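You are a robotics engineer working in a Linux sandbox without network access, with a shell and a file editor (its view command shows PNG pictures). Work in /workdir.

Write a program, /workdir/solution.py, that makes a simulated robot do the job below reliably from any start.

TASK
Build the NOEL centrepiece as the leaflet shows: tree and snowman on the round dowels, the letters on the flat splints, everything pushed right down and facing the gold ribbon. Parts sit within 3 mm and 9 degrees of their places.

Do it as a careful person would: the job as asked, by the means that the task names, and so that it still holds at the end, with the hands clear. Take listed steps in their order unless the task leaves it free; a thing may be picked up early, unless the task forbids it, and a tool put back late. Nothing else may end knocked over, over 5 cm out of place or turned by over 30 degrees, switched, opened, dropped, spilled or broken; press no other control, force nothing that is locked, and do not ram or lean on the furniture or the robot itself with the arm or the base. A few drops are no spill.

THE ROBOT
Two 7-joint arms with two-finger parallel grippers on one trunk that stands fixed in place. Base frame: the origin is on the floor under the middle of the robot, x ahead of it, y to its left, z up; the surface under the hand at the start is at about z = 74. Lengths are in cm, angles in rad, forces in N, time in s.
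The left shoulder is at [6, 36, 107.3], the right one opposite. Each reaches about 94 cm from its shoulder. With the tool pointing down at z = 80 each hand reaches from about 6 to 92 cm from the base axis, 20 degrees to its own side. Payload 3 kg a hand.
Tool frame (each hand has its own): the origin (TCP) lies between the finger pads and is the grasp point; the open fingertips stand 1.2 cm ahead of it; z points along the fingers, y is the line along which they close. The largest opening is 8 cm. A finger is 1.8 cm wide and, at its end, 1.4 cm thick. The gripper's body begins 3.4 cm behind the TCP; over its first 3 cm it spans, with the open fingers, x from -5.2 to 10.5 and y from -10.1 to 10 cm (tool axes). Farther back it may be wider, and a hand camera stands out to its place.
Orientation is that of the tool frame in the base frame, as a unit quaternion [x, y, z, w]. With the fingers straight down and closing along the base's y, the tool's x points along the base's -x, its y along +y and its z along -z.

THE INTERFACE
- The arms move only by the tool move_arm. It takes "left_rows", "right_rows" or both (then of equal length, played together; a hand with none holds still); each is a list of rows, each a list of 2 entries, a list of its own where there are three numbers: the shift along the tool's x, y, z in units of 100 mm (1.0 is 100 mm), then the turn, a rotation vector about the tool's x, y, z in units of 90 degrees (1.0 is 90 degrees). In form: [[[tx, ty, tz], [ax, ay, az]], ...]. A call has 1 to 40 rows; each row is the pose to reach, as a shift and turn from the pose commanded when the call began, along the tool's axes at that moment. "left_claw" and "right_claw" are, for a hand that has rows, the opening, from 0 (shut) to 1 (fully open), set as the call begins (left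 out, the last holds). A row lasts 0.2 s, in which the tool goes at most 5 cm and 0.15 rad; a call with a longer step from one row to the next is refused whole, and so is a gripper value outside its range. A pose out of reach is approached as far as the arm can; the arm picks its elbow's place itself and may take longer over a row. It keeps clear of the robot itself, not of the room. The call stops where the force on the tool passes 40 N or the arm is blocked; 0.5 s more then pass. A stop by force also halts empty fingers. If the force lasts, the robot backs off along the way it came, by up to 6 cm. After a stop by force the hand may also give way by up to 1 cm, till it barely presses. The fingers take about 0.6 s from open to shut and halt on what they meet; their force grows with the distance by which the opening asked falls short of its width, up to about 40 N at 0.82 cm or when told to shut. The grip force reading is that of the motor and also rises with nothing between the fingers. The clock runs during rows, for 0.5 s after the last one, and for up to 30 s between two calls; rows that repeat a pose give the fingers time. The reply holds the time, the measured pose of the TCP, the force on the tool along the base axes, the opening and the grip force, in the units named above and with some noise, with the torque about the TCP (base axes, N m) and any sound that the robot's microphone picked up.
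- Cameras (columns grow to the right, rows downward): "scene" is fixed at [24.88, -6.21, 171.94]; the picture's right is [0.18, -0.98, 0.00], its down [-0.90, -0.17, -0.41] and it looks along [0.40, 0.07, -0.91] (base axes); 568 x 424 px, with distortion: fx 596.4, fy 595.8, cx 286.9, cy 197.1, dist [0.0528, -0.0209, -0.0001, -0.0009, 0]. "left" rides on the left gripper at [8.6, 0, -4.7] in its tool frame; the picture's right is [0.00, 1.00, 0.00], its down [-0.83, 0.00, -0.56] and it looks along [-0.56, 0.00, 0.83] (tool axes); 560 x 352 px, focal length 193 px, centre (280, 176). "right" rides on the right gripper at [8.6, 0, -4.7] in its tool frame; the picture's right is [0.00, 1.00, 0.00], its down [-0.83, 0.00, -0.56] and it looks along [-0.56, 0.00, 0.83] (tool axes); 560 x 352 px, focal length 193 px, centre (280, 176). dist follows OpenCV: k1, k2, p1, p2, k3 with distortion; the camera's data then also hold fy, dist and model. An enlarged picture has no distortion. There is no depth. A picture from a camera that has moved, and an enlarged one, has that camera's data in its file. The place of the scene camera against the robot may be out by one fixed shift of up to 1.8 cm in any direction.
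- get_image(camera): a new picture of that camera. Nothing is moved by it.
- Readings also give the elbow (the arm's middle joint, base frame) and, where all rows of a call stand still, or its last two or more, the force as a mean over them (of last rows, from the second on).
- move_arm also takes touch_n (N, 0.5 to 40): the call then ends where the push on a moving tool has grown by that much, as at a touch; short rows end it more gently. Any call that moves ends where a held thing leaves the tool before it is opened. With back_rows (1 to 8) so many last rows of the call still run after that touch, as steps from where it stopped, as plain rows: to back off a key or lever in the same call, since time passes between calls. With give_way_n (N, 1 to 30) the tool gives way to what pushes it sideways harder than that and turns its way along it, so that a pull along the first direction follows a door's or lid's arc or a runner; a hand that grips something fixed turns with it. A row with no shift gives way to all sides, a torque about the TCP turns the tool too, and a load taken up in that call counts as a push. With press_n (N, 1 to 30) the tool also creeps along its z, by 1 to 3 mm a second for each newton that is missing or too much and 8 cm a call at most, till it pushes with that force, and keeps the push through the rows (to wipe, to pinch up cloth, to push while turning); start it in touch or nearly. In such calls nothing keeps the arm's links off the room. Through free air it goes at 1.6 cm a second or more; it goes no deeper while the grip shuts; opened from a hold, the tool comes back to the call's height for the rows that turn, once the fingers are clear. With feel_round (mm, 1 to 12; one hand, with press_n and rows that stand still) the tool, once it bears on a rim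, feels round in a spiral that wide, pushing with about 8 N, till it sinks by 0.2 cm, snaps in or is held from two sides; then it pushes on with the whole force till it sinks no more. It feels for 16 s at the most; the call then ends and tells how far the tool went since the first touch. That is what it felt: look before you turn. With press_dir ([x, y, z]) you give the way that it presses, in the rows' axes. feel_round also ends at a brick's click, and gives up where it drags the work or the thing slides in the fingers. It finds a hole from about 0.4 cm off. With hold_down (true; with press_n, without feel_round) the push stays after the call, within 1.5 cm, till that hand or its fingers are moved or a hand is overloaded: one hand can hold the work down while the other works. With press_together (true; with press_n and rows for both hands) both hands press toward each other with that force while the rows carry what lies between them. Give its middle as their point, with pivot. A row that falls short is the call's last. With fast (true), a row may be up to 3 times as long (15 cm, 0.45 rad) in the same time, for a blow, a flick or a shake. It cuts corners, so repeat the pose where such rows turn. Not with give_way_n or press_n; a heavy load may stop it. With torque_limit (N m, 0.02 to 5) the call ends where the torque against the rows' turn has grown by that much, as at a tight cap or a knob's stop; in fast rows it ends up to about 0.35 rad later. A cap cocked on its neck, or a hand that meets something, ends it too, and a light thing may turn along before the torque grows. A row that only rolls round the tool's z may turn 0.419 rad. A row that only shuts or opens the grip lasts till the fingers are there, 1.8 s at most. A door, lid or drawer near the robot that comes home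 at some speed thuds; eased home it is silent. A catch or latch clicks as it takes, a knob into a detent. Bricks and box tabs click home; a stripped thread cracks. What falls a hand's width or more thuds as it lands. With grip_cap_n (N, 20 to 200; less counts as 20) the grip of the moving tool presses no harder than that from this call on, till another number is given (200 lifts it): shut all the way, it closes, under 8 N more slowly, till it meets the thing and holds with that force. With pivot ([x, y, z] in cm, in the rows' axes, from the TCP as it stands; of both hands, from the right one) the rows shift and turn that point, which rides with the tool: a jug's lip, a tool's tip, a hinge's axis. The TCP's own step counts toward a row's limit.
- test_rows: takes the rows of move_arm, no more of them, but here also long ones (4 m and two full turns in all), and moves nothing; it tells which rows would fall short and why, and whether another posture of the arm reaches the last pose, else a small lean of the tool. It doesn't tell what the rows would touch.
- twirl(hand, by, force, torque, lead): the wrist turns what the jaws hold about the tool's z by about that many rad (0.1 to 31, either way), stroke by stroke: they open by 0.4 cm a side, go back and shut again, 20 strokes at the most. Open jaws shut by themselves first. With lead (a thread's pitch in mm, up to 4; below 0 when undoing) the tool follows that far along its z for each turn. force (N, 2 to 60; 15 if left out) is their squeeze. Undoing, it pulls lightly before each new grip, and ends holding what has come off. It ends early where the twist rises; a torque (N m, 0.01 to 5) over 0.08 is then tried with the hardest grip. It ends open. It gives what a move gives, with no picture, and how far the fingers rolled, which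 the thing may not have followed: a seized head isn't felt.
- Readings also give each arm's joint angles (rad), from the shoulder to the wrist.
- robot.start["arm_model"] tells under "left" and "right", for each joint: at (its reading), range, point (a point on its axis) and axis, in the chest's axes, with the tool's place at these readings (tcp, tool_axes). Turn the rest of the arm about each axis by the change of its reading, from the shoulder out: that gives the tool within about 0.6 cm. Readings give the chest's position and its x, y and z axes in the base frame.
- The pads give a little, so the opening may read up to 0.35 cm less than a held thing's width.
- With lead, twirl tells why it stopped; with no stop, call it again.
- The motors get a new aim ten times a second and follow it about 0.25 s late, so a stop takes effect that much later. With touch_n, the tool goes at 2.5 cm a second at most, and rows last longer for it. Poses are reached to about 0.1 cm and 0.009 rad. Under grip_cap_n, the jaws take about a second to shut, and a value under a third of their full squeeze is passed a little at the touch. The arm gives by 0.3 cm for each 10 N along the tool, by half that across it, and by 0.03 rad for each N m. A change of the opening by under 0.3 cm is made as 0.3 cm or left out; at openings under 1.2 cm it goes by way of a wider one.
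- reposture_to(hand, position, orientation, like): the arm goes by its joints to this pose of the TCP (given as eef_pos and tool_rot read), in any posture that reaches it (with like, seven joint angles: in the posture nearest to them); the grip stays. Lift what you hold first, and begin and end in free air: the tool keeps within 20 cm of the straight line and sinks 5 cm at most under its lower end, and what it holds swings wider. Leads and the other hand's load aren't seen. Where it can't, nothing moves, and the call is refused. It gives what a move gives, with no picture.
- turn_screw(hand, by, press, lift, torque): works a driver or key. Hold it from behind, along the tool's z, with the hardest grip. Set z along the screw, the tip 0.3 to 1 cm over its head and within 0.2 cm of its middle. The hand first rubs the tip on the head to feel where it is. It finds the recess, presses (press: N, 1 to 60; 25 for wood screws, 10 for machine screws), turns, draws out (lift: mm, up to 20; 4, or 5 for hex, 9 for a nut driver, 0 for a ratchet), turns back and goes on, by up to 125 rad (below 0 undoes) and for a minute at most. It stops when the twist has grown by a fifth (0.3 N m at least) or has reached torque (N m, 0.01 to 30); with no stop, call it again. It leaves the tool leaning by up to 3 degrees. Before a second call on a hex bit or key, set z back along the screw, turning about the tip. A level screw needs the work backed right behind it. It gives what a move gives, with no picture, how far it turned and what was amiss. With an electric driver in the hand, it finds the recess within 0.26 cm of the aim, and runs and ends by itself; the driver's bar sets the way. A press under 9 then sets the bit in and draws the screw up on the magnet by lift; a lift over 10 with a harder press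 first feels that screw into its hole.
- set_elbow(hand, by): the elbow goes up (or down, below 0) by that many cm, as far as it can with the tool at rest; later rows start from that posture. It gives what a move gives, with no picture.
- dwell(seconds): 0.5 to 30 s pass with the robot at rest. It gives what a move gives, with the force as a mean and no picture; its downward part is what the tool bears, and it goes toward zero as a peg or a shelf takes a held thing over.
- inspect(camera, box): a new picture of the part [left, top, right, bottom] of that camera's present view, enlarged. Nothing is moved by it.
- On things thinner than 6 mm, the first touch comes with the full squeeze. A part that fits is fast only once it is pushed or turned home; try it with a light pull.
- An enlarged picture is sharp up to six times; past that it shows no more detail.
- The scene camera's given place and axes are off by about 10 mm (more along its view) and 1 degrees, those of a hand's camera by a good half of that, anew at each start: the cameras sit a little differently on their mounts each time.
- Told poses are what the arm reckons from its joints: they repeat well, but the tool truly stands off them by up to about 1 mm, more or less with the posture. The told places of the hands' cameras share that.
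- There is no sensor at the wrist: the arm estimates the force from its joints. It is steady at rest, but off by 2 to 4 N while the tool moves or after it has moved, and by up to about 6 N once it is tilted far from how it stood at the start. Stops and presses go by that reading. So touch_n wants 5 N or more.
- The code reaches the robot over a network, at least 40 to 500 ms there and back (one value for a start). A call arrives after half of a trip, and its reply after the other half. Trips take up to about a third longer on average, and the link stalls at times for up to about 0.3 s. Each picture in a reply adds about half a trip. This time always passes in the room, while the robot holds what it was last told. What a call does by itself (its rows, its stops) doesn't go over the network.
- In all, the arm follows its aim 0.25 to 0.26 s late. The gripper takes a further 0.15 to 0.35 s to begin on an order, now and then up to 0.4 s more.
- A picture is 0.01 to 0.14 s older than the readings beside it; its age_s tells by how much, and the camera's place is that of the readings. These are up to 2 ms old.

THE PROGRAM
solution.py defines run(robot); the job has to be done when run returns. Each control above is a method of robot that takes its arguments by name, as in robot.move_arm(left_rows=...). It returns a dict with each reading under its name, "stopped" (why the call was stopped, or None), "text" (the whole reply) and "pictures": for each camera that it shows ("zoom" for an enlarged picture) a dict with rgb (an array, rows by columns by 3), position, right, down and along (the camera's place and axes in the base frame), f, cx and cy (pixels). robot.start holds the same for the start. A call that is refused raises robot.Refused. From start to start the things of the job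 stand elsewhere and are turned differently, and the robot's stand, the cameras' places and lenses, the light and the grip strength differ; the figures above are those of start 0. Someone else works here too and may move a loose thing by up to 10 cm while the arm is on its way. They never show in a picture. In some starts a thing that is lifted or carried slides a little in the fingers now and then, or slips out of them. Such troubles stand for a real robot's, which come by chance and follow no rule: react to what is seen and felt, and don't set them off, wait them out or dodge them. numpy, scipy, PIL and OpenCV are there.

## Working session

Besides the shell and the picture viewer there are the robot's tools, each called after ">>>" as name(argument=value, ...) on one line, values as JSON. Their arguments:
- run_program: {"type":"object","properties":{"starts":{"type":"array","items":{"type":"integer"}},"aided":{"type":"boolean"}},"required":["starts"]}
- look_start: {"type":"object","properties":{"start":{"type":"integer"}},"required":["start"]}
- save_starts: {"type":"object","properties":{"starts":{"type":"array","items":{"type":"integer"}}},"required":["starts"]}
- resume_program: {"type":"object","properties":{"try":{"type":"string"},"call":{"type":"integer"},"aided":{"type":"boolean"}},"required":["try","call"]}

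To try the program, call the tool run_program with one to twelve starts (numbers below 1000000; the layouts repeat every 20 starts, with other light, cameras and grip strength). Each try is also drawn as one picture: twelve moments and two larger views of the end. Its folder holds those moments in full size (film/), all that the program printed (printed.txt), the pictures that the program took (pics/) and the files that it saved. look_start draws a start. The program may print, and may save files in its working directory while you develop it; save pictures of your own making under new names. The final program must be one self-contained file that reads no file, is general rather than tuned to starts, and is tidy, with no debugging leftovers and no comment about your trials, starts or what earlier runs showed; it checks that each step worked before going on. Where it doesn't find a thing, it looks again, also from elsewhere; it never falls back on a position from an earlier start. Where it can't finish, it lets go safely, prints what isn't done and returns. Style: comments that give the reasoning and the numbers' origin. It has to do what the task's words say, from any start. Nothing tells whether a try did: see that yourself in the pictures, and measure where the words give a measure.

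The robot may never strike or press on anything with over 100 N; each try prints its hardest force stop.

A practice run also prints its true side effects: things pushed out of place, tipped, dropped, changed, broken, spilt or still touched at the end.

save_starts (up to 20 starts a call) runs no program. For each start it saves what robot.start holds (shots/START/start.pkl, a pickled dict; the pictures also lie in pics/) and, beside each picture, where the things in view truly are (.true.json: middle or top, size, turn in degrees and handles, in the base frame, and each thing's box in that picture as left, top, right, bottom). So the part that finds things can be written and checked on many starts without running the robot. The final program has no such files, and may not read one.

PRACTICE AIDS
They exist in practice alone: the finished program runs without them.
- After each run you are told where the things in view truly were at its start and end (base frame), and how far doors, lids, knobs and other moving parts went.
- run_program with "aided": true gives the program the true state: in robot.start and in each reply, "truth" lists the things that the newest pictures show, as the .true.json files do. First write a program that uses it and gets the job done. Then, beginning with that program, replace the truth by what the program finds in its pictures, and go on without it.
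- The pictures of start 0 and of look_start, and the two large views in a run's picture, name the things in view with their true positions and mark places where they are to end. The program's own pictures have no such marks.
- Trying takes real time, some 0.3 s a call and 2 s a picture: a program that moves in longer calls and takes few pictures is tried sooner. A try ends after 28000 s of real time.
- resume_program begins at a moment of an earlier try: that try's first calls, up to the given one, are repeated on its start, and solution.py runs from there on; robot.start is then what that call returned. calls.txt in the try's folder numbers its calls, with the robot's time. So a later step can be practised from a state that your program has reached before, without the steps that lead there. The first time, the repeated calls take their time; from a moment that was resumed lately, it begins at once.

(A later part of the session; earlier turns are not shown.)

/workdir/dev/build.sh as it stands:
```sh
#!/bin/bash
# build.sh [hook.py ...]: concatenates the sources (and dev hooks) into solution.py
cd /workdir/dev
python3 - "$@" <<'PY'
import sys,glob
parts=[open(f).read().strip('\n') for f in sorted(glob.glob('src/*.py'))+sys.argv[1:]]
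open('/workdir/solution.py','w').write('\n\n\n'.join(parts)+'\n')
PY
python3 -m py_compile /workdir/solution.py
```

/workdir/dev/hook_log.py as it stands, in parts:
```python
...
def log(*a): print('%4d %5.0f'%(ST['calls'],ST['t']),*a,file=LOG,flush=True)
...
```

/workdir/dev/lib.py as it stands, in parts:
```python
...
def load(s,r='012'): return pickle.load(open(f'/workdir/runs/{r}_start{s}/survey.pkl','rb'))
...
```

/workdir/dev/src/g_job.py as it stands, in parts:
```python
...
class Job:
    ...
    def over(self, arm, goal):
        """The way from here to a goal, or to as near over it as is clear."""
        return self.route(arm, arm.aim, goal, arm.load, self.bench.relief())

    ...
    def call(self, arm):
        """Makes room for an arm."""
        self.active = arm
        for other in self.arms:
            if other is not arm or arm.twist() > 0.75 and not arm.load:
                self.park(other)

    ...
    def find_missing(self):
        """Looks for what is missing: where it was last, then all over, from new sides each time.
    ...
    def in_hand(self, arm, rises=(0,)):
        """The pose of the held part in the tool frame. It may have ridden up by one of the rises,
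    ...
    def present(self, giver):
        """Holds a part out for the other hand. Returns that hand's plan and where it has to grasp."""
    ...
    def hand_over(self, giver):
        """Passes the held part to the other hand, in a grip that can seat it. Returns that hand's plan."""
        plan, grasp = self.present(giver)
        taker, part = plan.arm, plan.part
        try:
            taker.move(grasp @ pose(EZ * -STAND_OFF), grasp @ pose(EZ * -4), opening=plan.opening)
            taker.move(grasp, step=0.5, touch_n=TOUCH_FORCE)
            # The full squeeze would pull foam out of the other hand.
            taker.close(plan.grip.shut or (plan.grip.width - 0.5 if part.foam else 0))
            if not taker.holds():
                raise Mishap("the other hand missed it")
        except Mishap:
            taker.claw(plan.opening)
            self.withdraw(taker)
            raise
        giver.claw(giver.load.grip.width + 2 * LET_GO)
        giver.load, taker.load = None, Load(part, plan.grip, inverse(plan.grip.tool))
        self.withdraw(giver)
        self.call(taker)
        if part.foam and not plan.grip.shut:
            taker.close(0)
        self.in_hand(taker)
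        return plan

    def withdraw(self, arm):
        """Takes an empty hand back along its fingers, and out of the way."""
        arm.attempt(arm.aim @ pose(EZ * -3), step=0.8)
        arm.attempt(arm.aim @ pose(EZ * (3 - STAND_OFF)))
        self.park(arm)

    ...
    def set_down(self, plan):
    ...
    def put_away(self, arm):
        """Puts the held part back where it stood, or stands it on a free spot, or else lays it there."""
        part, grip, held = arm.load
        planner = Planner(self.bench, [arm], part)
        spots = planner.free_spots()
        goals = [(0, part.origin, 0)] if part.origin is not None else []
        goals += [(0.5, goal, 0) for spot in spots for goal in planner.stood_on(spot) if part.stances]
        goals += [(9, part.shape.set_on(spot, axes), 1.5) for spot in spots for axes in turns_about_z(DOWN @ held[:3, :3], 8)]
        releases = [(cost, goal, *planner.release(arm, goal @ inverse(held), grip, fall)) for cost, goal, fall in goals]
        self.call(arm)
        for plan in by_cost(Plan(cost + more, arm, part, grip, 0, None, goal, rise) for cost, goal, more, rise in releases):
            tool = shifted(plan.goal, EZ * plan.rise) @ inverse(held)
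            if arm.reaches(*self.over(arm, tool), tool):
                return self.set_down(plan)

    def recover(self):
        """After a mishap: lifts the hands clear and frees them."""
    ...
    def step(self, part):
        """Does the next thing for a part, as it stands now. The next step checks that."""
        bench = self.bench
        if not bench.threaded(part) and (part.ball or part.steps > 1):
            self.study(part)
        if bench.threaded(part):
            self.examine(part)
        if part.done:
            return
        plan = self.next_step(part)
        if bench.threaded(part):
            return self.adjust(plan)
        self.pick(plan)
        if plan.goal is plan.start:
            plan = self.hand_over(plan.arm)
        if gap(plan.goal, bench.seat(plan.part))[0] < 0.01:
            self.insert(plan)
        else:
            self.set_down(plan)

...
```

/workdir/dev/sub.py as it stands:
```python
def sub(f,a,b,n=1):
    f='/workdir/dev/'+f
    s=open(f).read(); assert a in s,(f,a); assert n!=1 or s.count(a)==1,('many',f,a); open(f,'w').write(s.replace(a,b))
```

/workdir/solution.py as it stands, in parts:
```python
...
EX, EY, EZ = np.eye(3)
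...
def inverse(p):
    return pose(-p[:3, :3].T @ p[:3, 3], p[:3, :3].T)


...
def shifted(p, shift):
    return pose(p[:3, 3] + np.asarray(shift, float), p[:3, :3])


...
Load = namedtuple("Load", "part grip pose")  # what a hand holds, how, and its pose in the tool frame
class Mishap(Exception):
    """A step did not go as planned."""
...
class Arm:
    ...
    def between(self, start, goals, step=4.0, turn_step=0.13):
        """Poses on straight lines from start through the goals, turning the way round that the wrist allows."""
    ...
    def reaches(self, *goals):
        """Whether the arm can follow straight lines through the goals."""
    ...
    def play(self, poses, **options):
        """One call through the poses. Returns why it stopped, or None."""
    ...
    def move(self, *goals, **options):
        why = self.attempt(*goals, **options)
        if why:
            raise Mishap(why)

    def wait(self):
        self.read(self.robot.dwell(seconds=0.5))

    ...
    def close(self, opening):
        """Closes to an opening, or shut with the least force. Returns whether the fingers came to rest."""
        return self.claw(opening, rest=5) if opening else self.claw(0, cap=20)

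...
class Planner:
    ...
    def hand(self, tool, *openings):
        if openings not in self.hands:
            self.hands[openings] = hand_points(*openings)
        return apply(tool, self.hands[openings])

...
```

```bash
cd /workdir/dev; cat src/f_plan.py src/d_arm.py; sed -n 283,298p src/g_job.py
```

```text
# ---------------------------------------------------------------- choosing a grip

# Start and goal are the part's poses. The hand opens to `opening`, and lets go `rise` over the goal.
# A plan whose goal is its start only takes the part up, to pass it to the other hand.
Plan = namedtuple("Plan", "cost arm part grip opening start goal rise")
TOUCH, GAP = 0.25, 0.18  # the hand keeps at least this far from things: sideways, and over them
LET_GO = 0.3  # how far each finger opens past a part to let it go
MEETING = (48, 0, 105)  # between the shoulders, and half a palm's length over the finished tree


def crowding(relief, points):
    """A cost for coming close to things."""
    return sum(cost for berth, cost in ((0.5, 1.0), (0.75, 0.4), (1.25, 0.2)) if relief.rise(points, berth) > 0)


def trail(points, step):
    """Points of a hand, with where they are as it comes or leaves along its fingers."""
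    return np.vstack([points - EZ * step * k for k in range(3)])


def by_cost(plans):
    return sorted((plan for plan in plans if plan.cost < np.inf), key=lambda plan: plan.cost)


class Planner:
    """Weighs the ways to take one part from one pose to another."""

    def __init__(self, bench, arms, part, *without):
        self.bench, self.arms, self.part = bench, arms, part
        self.around = bench.relief(part, *without)
        self.hands, self.releases, self.seatings = {}, {}, {}

    def hand(self, tool, *openings):
        if openings not in self.hands:
            self.hands[openings] = hand_points(*openings)
        return apply(tool, self.hands[openings])

    def grasps(self, start, grips):
        """A plan to take the part up from a pose, for each arm and each of the grips that has room."""
        itself, found = Relief([(self.part.shape, start)], 0), []
        for grip in grips:
            tool, options = start @ grip.tool, []
            for room, cost in ((0.7, 0), (0.4, 0.5)) if -tool[2, 2] > np.cos(STEEPEST) else ():
                opening = min(grip.width + 2 * room, FULL_OPENING)
                points, closed = self.hand(tool, opening), self.hand(tool, grip.width)
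                if max(self.around.rise(points, TOUCH), self.around.rise(closed, 0), itself.rise(points, 0)) < -GAP:
                    options.append((grip.cost + cost + crowding(self.around, points), opening))
            if options:
                cost, opening = min(options)
                found += [Plan(cost + arm.strain(tool), arm, self.part, grip, opening, start, start, 0) for arm in self.arms]
        return by_cost(found)

    def release(self, arm, tool, grip, slide):
        """The cost of letting go with the tool at a pose, and how far it has to stay above that."""
        key = (np.round(tool, 2) + 0.0).tobytes(), grip.width, slide
        if key not in self.releases:
            points = self.hand(tool, grip.width, grip.width + 2 * LET_GO)
            rise = max(self.around.rise(points, TOUCH) + GAP, 0)
            cost = 0.1 * rise + crowding(self.around, points + EZ * (rise + GAP)) if rise <= slide else np.inf
            self.releases[key] = {other: (cost + other.strain(shifted(tool, EZ * rise)), rise) for other in self.arms}
        return self.releases[key][arm]

    def plans(self, grasps, goals, slide=0.0):
        """The ways from any of the grasps to any of the goals, the best first."""
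        found = []
        for plan, goal in itertools.product(grasps, goals):
            if -(goal @ plan.grip.tool)[2, 2] > np.cos(STEEPEST):
                cost, rise = self.release(plan.arm, goal @ plan.grip.tool, plan.grip, slide)
                found.append(plan._replace(cost=plan.cost + cost, goal=goal, rise=rise))
        return by_cost(found)

    def seating(self, grasps):
        return self.plans(grasps, self.part.turns(self.bench.seat(self.part)), self.part.slide)

    def to_seat(self, start):
        return self.seating(self.grasps(start, self.part.grips))

    def free_spots(self, count=4):
        """Points on the board with the most room round them, near ones first, 5 cm apart or more."""
        bench = self.bench
        cells = apply(bench.frame, np.mgrid[-8:15:1.0, -34:35:1.0, BOARD_TOP:0:9].reshape(3, -1).T)
        vacant = np.uint8(self.around.grown[0] < cells[0, 2] + 0.1)
        room = cv2.distanceTransform(vacant, cv2.DIST_L2, 5)[tuple(self.around.cells(cells).T)] * Relief.CELL
        merit = np.minimum(room, 7) - 0.1 * np.linalg.norm(cells - self.part.place(), axis=1)
        spots = []
        for k in np.argsort(-merit):
            if room[k] > 4 and len(spots) < count and all(np.linalg.norm(cells[k] - spot) >= 5 for spot in spots):
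                spots.append(cells[k])
        return spots

    def stood_on(self, spot):
        """The part standing on a spot, in eight turns."""
        return [self.part.shape.set_on(spot, axes) for axes in turns_about_z(np.eye(3), 8)]

    # ------------------------------------------------------------ from hand to hand

    def takers(self, giver, grip, held, margin):
        """Plans by which the other hand can take the part out of a grip and seat it, the best first."""
        part, taker = self.part, next(arm for arm in self.arms if arm is not giver)
        if taker not in self.seatings:
            plans = self.seating([Plan(g.cost, taker, part, g, g.width + 1.2, None, None, 0) for g in part.grips])
            self.seatings[taker] = by_cost({id(plan.grip): plan for plan in reversed(plans)}.values())
        fingers = KDTree(trail(finger_points(grip.shut or grip.width, grip.width + 2 * LET_GO), 1.5))
        body = KDTree(trail(HAND_SKIN, 3))
        for plan in self.seatings[taker]:
            tool = held @ plan.grip.tool
            if tool[2, 2] < 0.2:  # the hands come from sides that are about a right angle apart, or more
                tips = apply(tool, trail(finger_points(plan.opening, plan.grip.shut or plan.grip.width), 1.5))
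                # Each tool stands 1 mm off its reading, and 0.01 rad, which tells at the palms' ends.
                if not any(np.isfinite(tree.query(points, distance_upper_bound=berth + margin)[0]).any() for tree, points, berth in (
                        (fingers, tips, 0.25), (body, tips, 0.5), (fingers, apply(tool, HAND_SKIN), 0.5),
                        (body, apply(tool, trail(HAND_SKIN, 3)), 0.6))):
                    if part.shape.distance(apply(plan.grip.tool, trail(hand_points(plan.opening), 1.5))).min() > 0.15:
                        yield plan

    def meetings(self, giver, grip, held, margin=0.0):
        """(cost, the giver's tool pose, the taker's plan) for the ways to meet, the easiest first.
        Each hand points towards the other, so that the arms don't cross."""
        found = []
        for plan in itertools.islice(self.takers(giver, grip, held, margin), 8):
            for lean, bearing, yaw in itertools.product(np.arange(0.3, 1.6, 0.21), (0, 0.4), ALL_ROUND):
                mine = tool_pose(MEETING, yaw, turn(EZ * bearing * giver.side) @ EX * -lean * giver.side)
                theirs = mine @ held @ plan.grip.tool
                if theirs[1, 2] * giver.side > 0.25 and theirs[0, 2] > -0.2:
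                    strain = giver.strain(mine, 1.6, 0.9) + plan.arm.strain(theirs, 1.6, 0.9)
                    found.append((plan.cost + 0.3 * strain, mine, plan))
        return sorted((entry for entry in found if entry[0] < np.inf), key=lambda entry: entry[0])

    def relays(self):
        """Plans to take a fallen part up so that the other hand can get at it, the best first."""
        part = self.part
        starts = [part.pose] if part.stances else [part.pose, part.end_for_end(part.pose)]
        plans = by_cost(plan for start in starts if part.fallen() for plan in self.grasps(start, part.spares))
        for margin, plan in itertools.product((0.3, 0), plans[:60]):  # the part may shift as the jaws close
            if self.meetings(plan.arm, plan.grip, inverse(plan.grip.tool), margin):
                yield plan
# ---------------------------------------------------------------- the arms

DOWN = np.diag([-1.0, 1.0, -1.0])  # fingers straight down, closing along the base's y
# A hand camera in its tool frame, from the robot's data. Columns: right, down, along.
MOUNT = pose((8.58, 0, -4.63), np.array([[0, 1, 0], [-0.8268, 0, -0.5625], [-0.5625, 0, 0.8268]]).T)
CAMERA_F, CAMERA_SIZE = 193.4, (560, 352)
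FULL_OPENING, MOST_ROWS = 8.0, 40
STEEPEST = 1.1  # leaning further at the table, the hand would bring the forearm down among the things
UNTWISTED = [0, -0.8, 0, 2.65, 0, 1.3, 0]  # joint angles with the hand pointing down near the shoulder

Load = namedtuple("Load", "part grip pose")  # what a hand holds, how, and its pose in the tool frame


class Mishap(Exception):
    """A step did not go as planned."""


def tool_pose(place, yaw=0.0, lean=(0, 0, 0)):
    """The tool pointing down, turned by yaw about the vertical, then leaned by a rotation vector."""
    return pose(place, turn(lean) @ turn(EZ * yaw) @ DOWN)


def yaw_and_lean(tool):
    lean = swing(-EZ, tool[:3, 2])
    flat = turn(-lean) @ tool[:3, :3] @ DOWN
    return np.arctan2(flat[1, 0], flat[0, 0]), lean


class Arm:
    """One arm with its camera. Rows are relative to the commanded pose, which no reading
    gives, so that pose is tracked here as the aim."""

    def __init__(self, robot, name, both):
        self.robot, self.name, self.both = robot, name, both
        self.side = 1 if name == "left" else -1
        self.shoulder = np.array([6.0, 36.0 * self.side, 107.3])
        self.mount, self.gains = MOUNT, np.ones(3)  # the camera's true mount and white, once calibrated
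        self.trim = np.eye(4)  # from the TCP's reading to the TCP that goes with the camera's told place
        self.load = None
        self.read(robot.start)
        self.aim = self.measured

    def read(self, reply):
        axes = Rotation.from_quat(reply[self.name + "_tool_rot"]).as_matrix()
        self.measured = pose(reply[self.name + "_eef_pos"], axes) @ self.trim
        self.joints = np.array(reply[self.name + "_joint angles"])
        self.force = np.array(reply[self.name + "_contact_force"])
        self.width, self.squeeze = reply[self.name + "_gripper_width"], reply[self.name + "_grasp_force"]

    def wrist_yaw(self, tool):
        """The tool's yaw, unwrapped to what the last joint can reach, and the margin to that
        joint's stops. The joint reads about the yaw less the bearing from the shoulder, and
        runs from -3.65 to 2.08 rad (mirrored in the two arms)."""
        away = tool[:3, 3] - self.shoulder
        middle = np.arctan2(away[1], away[0]) - self.side * 0.785
        off = wrap(yaw_and_lean(tool)[0] - middle)
        return middle + off, 2.86 - abs(off)

    def stretch(self, tool):
        """How far the wrist is from the shoulder. By the arm's model it lies 21 cm behind the TCP
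        and 8.8 cm off the tool's axis, on the arm's side."""
        away = apply(tool, EZ * -21) - self.shoulder
        return np.hypot(away @ tool[:3, 2], np.linalg.norm(np.cross(away, tool[:3, 2])) - 8.8)

    def strain(self, tool, steepest=STEEPEST, leeway=0.5):
        """A cost for leaning the tool and for nearing a joint's stop. The elbow is straight at a stretch
        of 72 cm and shut at 21; there the arm swings into a posture that reaches less."""
        margin, lean, stretch = self.wrist_yaw(tool)[1], np.arccos(np.clip(-tool[2, 2], -1, 1)), self.stretch(tool)
        if margin < 0.1 or lean > steepest or not 23 < stretch < 70:
            return np.inf
        return (2 * max(leeway - margin, 0) - 0.02 * margin + 0.1 * max(stretch - 60, 28 - stretch, 0) + 0.01 * stretch
                + 1.5 * lean ** 2)

    def between(self, start, goals, step=4.0, turn_step=0.13):
        """Poses on straight lines from start through the goals, turning the way round that the wrist allows."""
        poses = []
        for a, b in zip([start, *goals], goals):
            ends = np.array([(*p[:3, 3], self.wrist_yaw(p)[0], *yaw_and_lean(p)[1]) for p in (a, b)])
            change = ends[1] - ends[0]
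            angle = abs(change[3]) + np.linalg.norm(change[4:])
            count = int(np.ceil(max(np.linalg.norm(change[:3]) / step, angle / turn_step, 1e-6)))
            poses += [tool_pose(v[:3], v[3], v[4:]) for v in np.linspace(*ends, count + 1)[1:]]
        return poses

    def rows(self, poses):
        rows, turned = [], np.zeros(3)
        for step in (self.trim @ inverse(self.aim) @ p @ inverse(self.trim) for p in poses):
            # Past half a turn, the rotation vector has to run on rather than flip.
            short = rotvec_of(step)
            turned = min((short, short - 2 * np.pi * unit(short)), key=lambda v: np.linalg.norm(v - turned))
            rows.append([list(step[:3, 3] / 10), list(turned / (np.pi / 2))])
        return {self.name + "_rows": rows}

    def reaches(self, *goals):
        """Whether the arm can follow straight lines through the goals."""
        if min(map(self.stretch, self.between(self.aim, goals, 3, 0.3))) < min(22.5, self.stretch(self.aim)):
            return False
        try:
            return "fall short" not in self.robot.test_rows(**self.rows(self.between(self.aim, goals, 20, 0.7)))["text"]
        except self.robot.Refused:
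            return False

    def twist(self):
        """Where the upper arm passes the vertical, the joints at its two ends wind up against each other,
        by up to about 0.8 rad. Wound up, the shoulder meets its stop in front of the robot."""
        return abs(self.joints[2])

    def untwist(self, goal):
        """Goes to a pose in free air by the joints, with the elbow up."""
        told = goal @ inverse(self.trim)
        try:
            reply = self.robot.reposture_to(hand=self.name, position=list(told[:3, 3]), like=UNTWISTED,
                                            orientation=list(Rotation.from_matrix(told[:3, :3]).as_quat()))
        except self.robot.Refused:
            return
        for arm in self.both:
            arm.read(reply)
            arm.aim = arm.measured

    def play(self, poses, **options):
        """One call through the poses. Returns why it stopped, or None."""
        try:
            reply = self.robot.move_arm(**self.rows(poses), **options)
        except self.robot.Refused as refusal:
            raise Mishap(f"a move was refused ({refusal})")
        for arm in self.both:
            arm.read(reply)
            # After a stop, and at rest in free air, the commanded pose is the measured one.
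            if reply["stopped"] or gap(poses[0], poses[-1])[0] > 2 and "touch_n" not in options:
                arm.aim = arm.measured
            elif arm is self:
                arm.aim = poses[-1]
        distance, angle = gap(poses[-1], self.measured)
        return reply["stopped"] or ("the arm fell short" if distance > 1 or angle > 0.05 else None)

    def attempt(self, *goals, step=4.0, opening=None, **options):
        """Moves along straight lines through the goals. Returns why it stopped, or None."""
        if opening is not None:
            options[self.name + "_claw"] = float(opening / FULL_OPENING)
        poses = [*self.between(self.aim, goals, step), goals[-1]]  # the repeat lets it settle
        alarms = 0
        while poses:
            why = self.play(poses[:MOST_ROWS], **options)
            if not why:
                poses = poses[MOST_ROWS:]
            elif "left the tool" in why and alarms < 3 and (not self.load or self.holds()):
                # Foam that settles in the jaws is reported as lost, too: go on from here.
                nearest = np.argmin([np.dot(gap(self.aim, p), (1, 10)) for p in poses[:MOST_ROWS]])
                poses, alarms = self.between(self.aim, [*poses[nearest + 1:], poses[-1]], step), alarms + 1
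            else:
                return why
        return None

    def move(self, *goals, **options):
        why = self.attempt(*goals, **options)
        if why:
            raise Mishap(why)

    def wait(self):
        self.read(self.robot.dwell(seconds=0.5))

    def claw(self, opening, cap=200, rest=2):
        """Sets the fingers, which start up to 0.75 s late and take up to 1 s. Returns whether they
        came to rest for that many half seconds: on foam they overshoot and may hunt."""
        self.play([self.aim] * 4, **{self.name + "_claw": float(opening / FULL_OPENING)}, grip_cap_n=cap)
        widths = [self.width]
        for _ in range(3 * rest):
            self.wait()
            widths.append(self.width)
            if len(widths) > rest and np.ptp(widths[-rest - 1:]) < 0.08:
                return True
        return False

    def close(self, opening):
        """Closes to an opening, or shut with the least force. Returns whether the fingers came to rest."""
        return self.claw(opening, rest=5) if opening else self.claw(0, cap=20)

    def holds(self):
        """Whether the fingers press on something. Empty, they read under 0.3 N unless they are shut."""
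        for _ in range(3):
            if self.squeeze > 0.6 and self.width > 0.08:
                return True
            self.wait()
        return False

    def view(self, reply, camera):
        """The view in a reply. Hand and eye have to agree, so the readings are trimmed to it."""
        view = View(reply["pictures"][camera], self)
        change = inverse(self.measured) @ view.tool
        self.trim, self.aim, self.measured = squared(self.trim @ change), squared(self.aim @ change), view.tool
        return view

    def picture(self, points=None):
        """A picture, enlarged to the given points if there are any."""
        if points is None:
            return self.view(self.robot.get_image(camera=self.name), self.name)
        seen = apply(inverse(self.measured @ self.mount), points)
        size = np.array(CAMERA_SIZE, float)
        pixels = np.clip(CAMERA_F * seen[:, :2] / np.maximum(seen[:, 2:], 1) + size / 2, 0, size)
        low, high = pixels.min(0), pixels.max(0)
        half = size / 2 * np.clip(((high - low) / size).max(), 1 / 6, 1)  # sharp up to six times
        middle = np.clip((low + high) / 2, half, size - half)
        window = [int(round(v)) for v in (*(middle - half), *(middle + half))]
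        return self.view(self.robot.inspect(camera=self.name, box=window), "zoom")

    def panorama(self):
        """The camera's whole view at twice the size, from its four quarters."""
        width, height = CAMERA_SIZE[0] // 2, CAMERA_SIZE[1] // 2
        quarters = [self.robot.inspect(camera=self.name, box=[x, y, x + width, y + height])["pictures"]["zoom"]
                    for y in (0, height) for x in (0, width)]
        return View({**quarters[0], "rgb": stitch([quarter["rgb"] for quarter in quarters])}, self)

    def clearing(self, part, limit):
        """A plan that takes the neighbour away that hinders the fingers most."""
        options = []
        for other in self.bench.loose_near(part, 12):
            planner = Planner(self.bench, self.arms, part, other)
            cost = next((plan.cost for plan in itertools.chain(planner.to_seat(part.pose), planner.relays())), np.inf)
            if cost <= limit:
                options.append((cost, np.linalg.norm(other.place() - part.place()), other))
        for *_, other in sorted(options, key=lambda option: option[:2]):
            mover = Planner(self.bench, self.arms, other)
            goals = [goal for spot in mover.free_spots(8) if np.linalg.norm(spot - part.place()) > 10
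                     for goal in mover.stood_on(spot)]
            plan = self.feasible(mover.plans(mover.grasps(other.pose, other.grips), goals), limit)
            if plan:
                return plan
```

```bash
cd /workdir/dev; cat hook_drop.py; cat sub.py; cat src/d_hand.py; sed -n 1,85p src/a_head.py
```

```text
# ---- dev hook: lets go of parts on their way, once each, to practise the recovery
DROPPED=set(); RNG=np.random.default_rng(int(os.getcwd().split('start')[-1]))
DROP=[int(k) for k in open('/workdir/dev/drop.txt').read().split()]
_insert=Job.insert
def insert(self,plan):
    k=self.bench.parts.index(plan.part); arm=plan.arm
    if k in DROP and k not in DROPPED:
        DROPPED.add(k)
        way=self.over(arm,shifted(plan.goal@inverse(arm.load.pose),EZ*(plan.part.depth+4)))
        path=arm.between(arm.aim,way,2.0); n=max(int(len(path)*RNG.uniform(.2,.8)),1)
        arm.move(*path[:n])
        arm.play(path[n:n+3] or path[-1:],**{arm.name+'_claw':1.0}); arm.wait(); arm.wait()
        log('DROPPED at',arm.measured[:3,3])
        raise Mishap('test drop')
    return _insert(self,plan)
Job.insert=insert
def sub(f,a,b,n=1):
    f='/workdir/dev/'+f
    s=open(f).read(); assert a in s,(f,a); assert n!=1 or s.count(a)==1,('many',f,a); open(f,'w').write(s.replace(a,b))
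# ---------------------------------------------------------------- room for the hand

# One finger in the tool frame, its pad's face on y = 0: the tip, then the shank that flares out behind.
FINGER = Shape([("white", box((-0.92, -0.03, -0.9), (0.92, 1.48, 1.2))),
                ("white", np.vstack([box((-0.95, 0.6, -0.9), (0.95, 1.48, -0.89)),
                                     box((-1.1, 1.6, -3.6), (1.1, 2.8, -2.3))]))], spacing=0.15)
PAD_MIDDLE = 0.3  # ahead of the TCP
# The rest of the hand as it shows in the other hand's camera, grown by 2 mm: the palm's front and
# back, the box beside it, the camera's stalk, the camera and the wrist.
HAND_SKIN = np.vstack([Convex(corners).skin(spacing) for corners, spacing in (
    (box((-2.5, -10.4, -6), (2.5, 10.4, -3.2)), 0.5), (box((-3.2, -10.4, -11), (3.2, 10.4, -5.8)), 0.7),
    (box((-5.4, -1.8, -8.2), (-2.5, 1.8, -4.4)), 0.5), (box((2, -0.9, -9.2), (8, 0.9, -4.8)), 0.5),
    (box((7.1, -2, -8.2), (11.5, 2, -3.4)), 0.5), (lathe([(5.7, -10.8), (7, -28)], 16), 1.0))])


def in_the_way(view, shape):
    """What the hand puts between its camera and a shape: its fingers and what they hold."""
    things = [(FINGER, pose(EY * side * view.opening / 2, turn(EZ * np.pi * (side < 0)))) for side in (1, -1)]
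    if view.load and view.load.part.shape is not shape:
        things.append((view.load.part.shape, view.load.pose))
    return [(thing, view.tool @ where) for thing, where in things]


def finger_points(*openings):
    """Points all over the fingers, at each of the openings."""
    return np.vstack([(FINGER.skin + EY * opening / 2) * (1, side, 1) for side in (1, -1) for opening in openings])


def hand_points(*openings):
    return np.vstack([HAND_SKIN, finger_points(*openings)])


class Relief:
    """How high things stand over each cell of the table. The hand always comes and leaves straight
    down and up, so what is clear of this relief is clear on the way, too."""
    CELL, CORNER, SIZE = 0.125, np.array([10.0, -70.0]), np.array([880, 1120])

    def __init__(self, things, floor):
        heights = np.full(self.SIZE, floor, np.float32)
        for shape, placed in things:
            for piece in shape.pieces:
                corners = self.cells(apply(placed, piece.corners))
                window = tuple(map(slice, corners.min(0), corners.max(0) + 1))
                places = np.moveaxis(np.mgrid[window], 0, -1) * self.CELL + self.CORNER - placed[:2, 3]
                normals = piece.normals @ placed[:3, :3].T
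                slopes = np.where(np.abs(normals[:, 2]) < 1e-6, 1e-6, normals[:, 2])
                levels = placed[2, 3] - (places @ normals[:, :2].T + piece.offsets) / slopes
                top, bottom = levels[..., slopes > 0].min(-1), levels[..., slopes < 0].max(-1)
                heights[window] = np.maximum(heights[window], np.where(top > bottom, top, floor))
        self.grown = {0: heights}

    def cells(self, points):
        return np.clip(np.rint((points[..., :2] - self.CORNER) / self.CELL).astype(int), 0, self.SIZE - 1)

    def heights(self, points, berth=0):
        """The height of the highest thing within a berth of each point, seen from above."""
        if berth not in self.grown:
            size = 2 * round(berth / self.CELL) + 1
            self.grown[berth] = cv2.dilate(self.grown[0], cv2.getStructuringElement(cv2.MORPH_ELLIPSE, (size, size)))
        return self.grown[berth][tuple(self.cells(points).T)]

    def rise(self, points, berth):
        """How far points have to be raised to be clear by a berth; below 0 if they are clear."""
        return (self.heights(points, berth) - points[:, 2]).max()
"""Builds the NOEL centrepiece in the leaflet's order."""
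import copy
import itertools
from collections import namedtuple

import cv2
import numpy as np
from scipy import linalg, ndimage
from scipy.optimize import least_squares
from scipy.spatial import ConvexHull, KDTree
from scipy.spatial.transform import Rotation

# ---------------------------------------------------------------- geometry
# Lengths are in cm. A pose is a 4 x 4 matrix.

EX, EY, EZ = np.eye(3)


def unit(v):
    return np.asarray(v, float) / max(np.linalg.norm(v), 1e-12)


def turn(rotvec):
    return Rotation.from_rotvec(np.asarray(rotvec, float)).as_matrix()


def rotvec_of(matrix):
    return Rotation.from_matrix(matrix[:3, :3]).as_rotvec()


def pose(place=(0, 0, 0), axes=None):
    result = np.eye(4)
    result[:3, 3] = place
    if axes is not None:
        result[:3, :3] = axes
    return result


def squared(p):
    """The pose with its axes made square again, after rounding or many products."""
    return pose(p[:3, 3], turn(rotvec_of(p)))


def inverse(p):
    return pose(-p[:3, :3].T @ p[:3, 3], p[:3, :3].T)


def apply(p, points):
    return np.asarray(points, float) @ p[:3, :3].T + p[:3, 3]


def shifted(p, shift):
    return pose(p[:3, 3] + np.asarray(shift, float), p[:3, :3])


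def at_height(p, z):
    return shifted(p, EZ * (z - p[2, 3]))


def wrap(angle):
    return (angle + np.pi) % (2 * np.pi) - np.pi


def swing(a, b):
    """The shortest turn, as a rotation vector, that takes direction a to direction b."""
    axis = np.cross(a, b)
    if np.linalg.norm(axis) < 1e-9:
        axis = np.cross(a, EX if abs(a[0]) < 0.9 else EY) * 1e-9
    return unit(axis) * np.arctan2(np.linalg.norm(axis), np.dot(a, b))


def tilt_of(p):
    """How far a part's own z leans from upright."""
    return np.arccos(np.clip(p[2, 2], -1, 1))


def yaw_of(p):
    """A part's turn about the vertical, once its lean is taken out."""
    upright = turn(swing(p[:3, 2], EZ)) @ p[:3, :3]
    return np.arctan2(upright[1, 0], upright[0, 0])


def gap(a, b):
    """The distance and the angle between two poses."""
    return np.linalg.norm(a[:3, 3] - b[:3, 3]), np.linalg.norm(rotvec_of(a[:3, :3] @ b[:3, :3].T))
```

```bash
cd /workdir/dev; cp -r src src_ctx9a; cat > /tmp/e.py <<'EOF'
from sub import sub
sub('src/g_job.py','''        """Passes the held part to the other hand, in a grip that can seat it. Returns that hand's plan."""
        plan, grasp = self.present(giver)
        taker, part = plan.arm, plan.part
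''','''        """Passes the held part to the other hand, in a grip that has it upright. Returns that hand's plan."""
        plan, grasp = self.present(giver)
        taker, part = plan.arm, plan.part
        # The full squeeze would pull foam out of the other hand. As far as both close the same way,
        # the foam is narrow from the giver's squash, and springs back more slowly than it falls.
        shut = plan.grip.shut or (plan.grip.width - 0.5 if part.foam else 0)
        squash = 1 - (giver.width - 0.1) / giver.load.grip.width
''')
sub('src/g_job.py','''            # The full squeeze would pull foam out of the other hand.
            taker.close(plan.grip.shut or (plan.grip.width - 0.5 if part.foam else 0))
''','''            taker.close(shut * (1 - squash * (giver.measured[:3, 1] @ grasp[:3, 1]) ** 2))
''')
sub('src/g_job.py','''        giver.load, taker.load = None, Load(part, plan.grip, inverse(plan.grip.tool))
        self.withdraw(giver)
        self.call(taker)
        if part.foam and not plan.grip.shut:
            taker.close(0)
        self.in_hand(taker)
''','''        giver.load, taker.load = None, Load(part, plan.grip, inverse(plan.grip.tool))
        self.withdraw(giver)
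        self.call(taker)
        if part.foam and not plan.grip.shut:
            taker.close(0)
        self.in_hand(taker)
''')
sub('src/g_job.py','''            plan = self.hand_over(plan.arm)
''','''            plan = self.hand_over(plan.arm)
            if part.foam:  # a squash that suits a hand-over is too deep for its hole
                return self.put_away(plan.arm)
''')
sub('src/g_job.py','''            if arm.reaches(*self.over(arm, tool), tool):
                return self.set_down(plan)
''','''            if arm.reaches(*self.over(arm, tool), tool):
                return self.set_down(plan)
        raise Mishap("there is no place to put it")
''')
EOF
python3 /tmp/e.py
cat > hook_drop.py <<'EOF'
# ---- dev hook: lets go of parts on their way, once each, to practise the recovery
DROPPED=set(); START=int(os.getcwd().split('start')[-1]); RNG=np.random.default_rng(START)
LINES={int(l.split(':')[0]):l.split(':')[1] for l in open('/workdir/dev/drop.txt') if ':' in l}
DROP=[int(k) for k in LINES[START].split() if k[0]!='+']; ALSO=[int(k) for k in LINES[START].split() if k[0]=='+']
_insert=Job.insert
def insert(self,plan):
    k=self.bench.parts.index(plan.part); arm=plan.arm
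    if k in DROP and k not in DROPPED:
        DROPPED.add(k)
        way=self.over(arm,shifted(plan.goal@inverse(arm.load.pose),EZ*(plan.part.depth+4)))
        path=arm.between(arm.aim,way,2.0); n=max(int(len(path)*RNG.uniform(.2,.8)),1)
        arm.move(*path[:n])
        arm.play(path[n:n+3] or path[-1:],**{arm.name+'_claw':1.0}); arm.wait(); arm.wait()
        log('DROPPED at',arm.measured[:3,3])
        raise Mishap('test drop')
    return _insert(self,plan)
Job.insert=insert
def build(self):
    b=self.bench; failed=[]
    for k,part in enumerate(b.parts):
        if k not in DROP+ALSO or part.peg and any(f is part.peg or f.peg is part.peg for f in failed): continue
        t0=ST['t']
        while not part.done:
            part.steps+=1
            try:
                if part.steps>10 or not self.find_missing():
                    failed.append(part); print('GAVE UP',part.name); log('GAVE UP',part.name)
                    b.things=[t for t in b.things if t.pose is not None]
                    break
                self.step(part)
            except Mishap as e: print(part.name,e); self.recover()
        if k in DROP: print('>>',part.name,part.done,'steps',part.steps,'time %.0f'%(ST['t']-t0))
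    return False
Job.build=build
EOF
cat > drop.txt <<'EOF'
22: 0 2 3 4 5 6
28: +0 2 3 4 5 6
34: 1 7 8 9
36: +1 7 8 9
23: 10 11 14 16
31: 12 13 15 17
33: +10 +11 +12 +13 14 15 16 17
35: +1 7 8 9 13 15
EOF
./build.sh hook_log.py hook_drop.py; python3 -m py_compile ../solution.py; grep -n "self.things" src/*.py | head -20
```

```text
src/e_bench.py:170:        self.things = [self.leaflet, *(rack for rack, _, _ in self.racks), *self.parts]
src/e_bench.py:175:            (thing.shape, thing.pose) for thing in self.things if thing.pose is not None and thing not in but]
src/e_bench.py:275:        for thing in self.things[1:]:
src/e_bench.py:281:        missing = [thing for thing in self.things[1:] if thing.pose is None and (thing.stances or thing.last_place is not None)]Traceback (most recent call last):
  File "/tmp/e.py", line 1, in <module>
    from sub import sub
ModuleNotFoundError: No module named 'sub'
```

```bash
cd /workdir/dev; PYTHONPATH=. python3 /tmp/e.py && ./build.sh hook_log.py hook_drop.py && python3 -m py_compile ../solution.py && grep -n "squash = 1" ../solution.py
```

```text
1894:        squash = 1 - (giver.width - 0.1) / giver.load.grip.width
```

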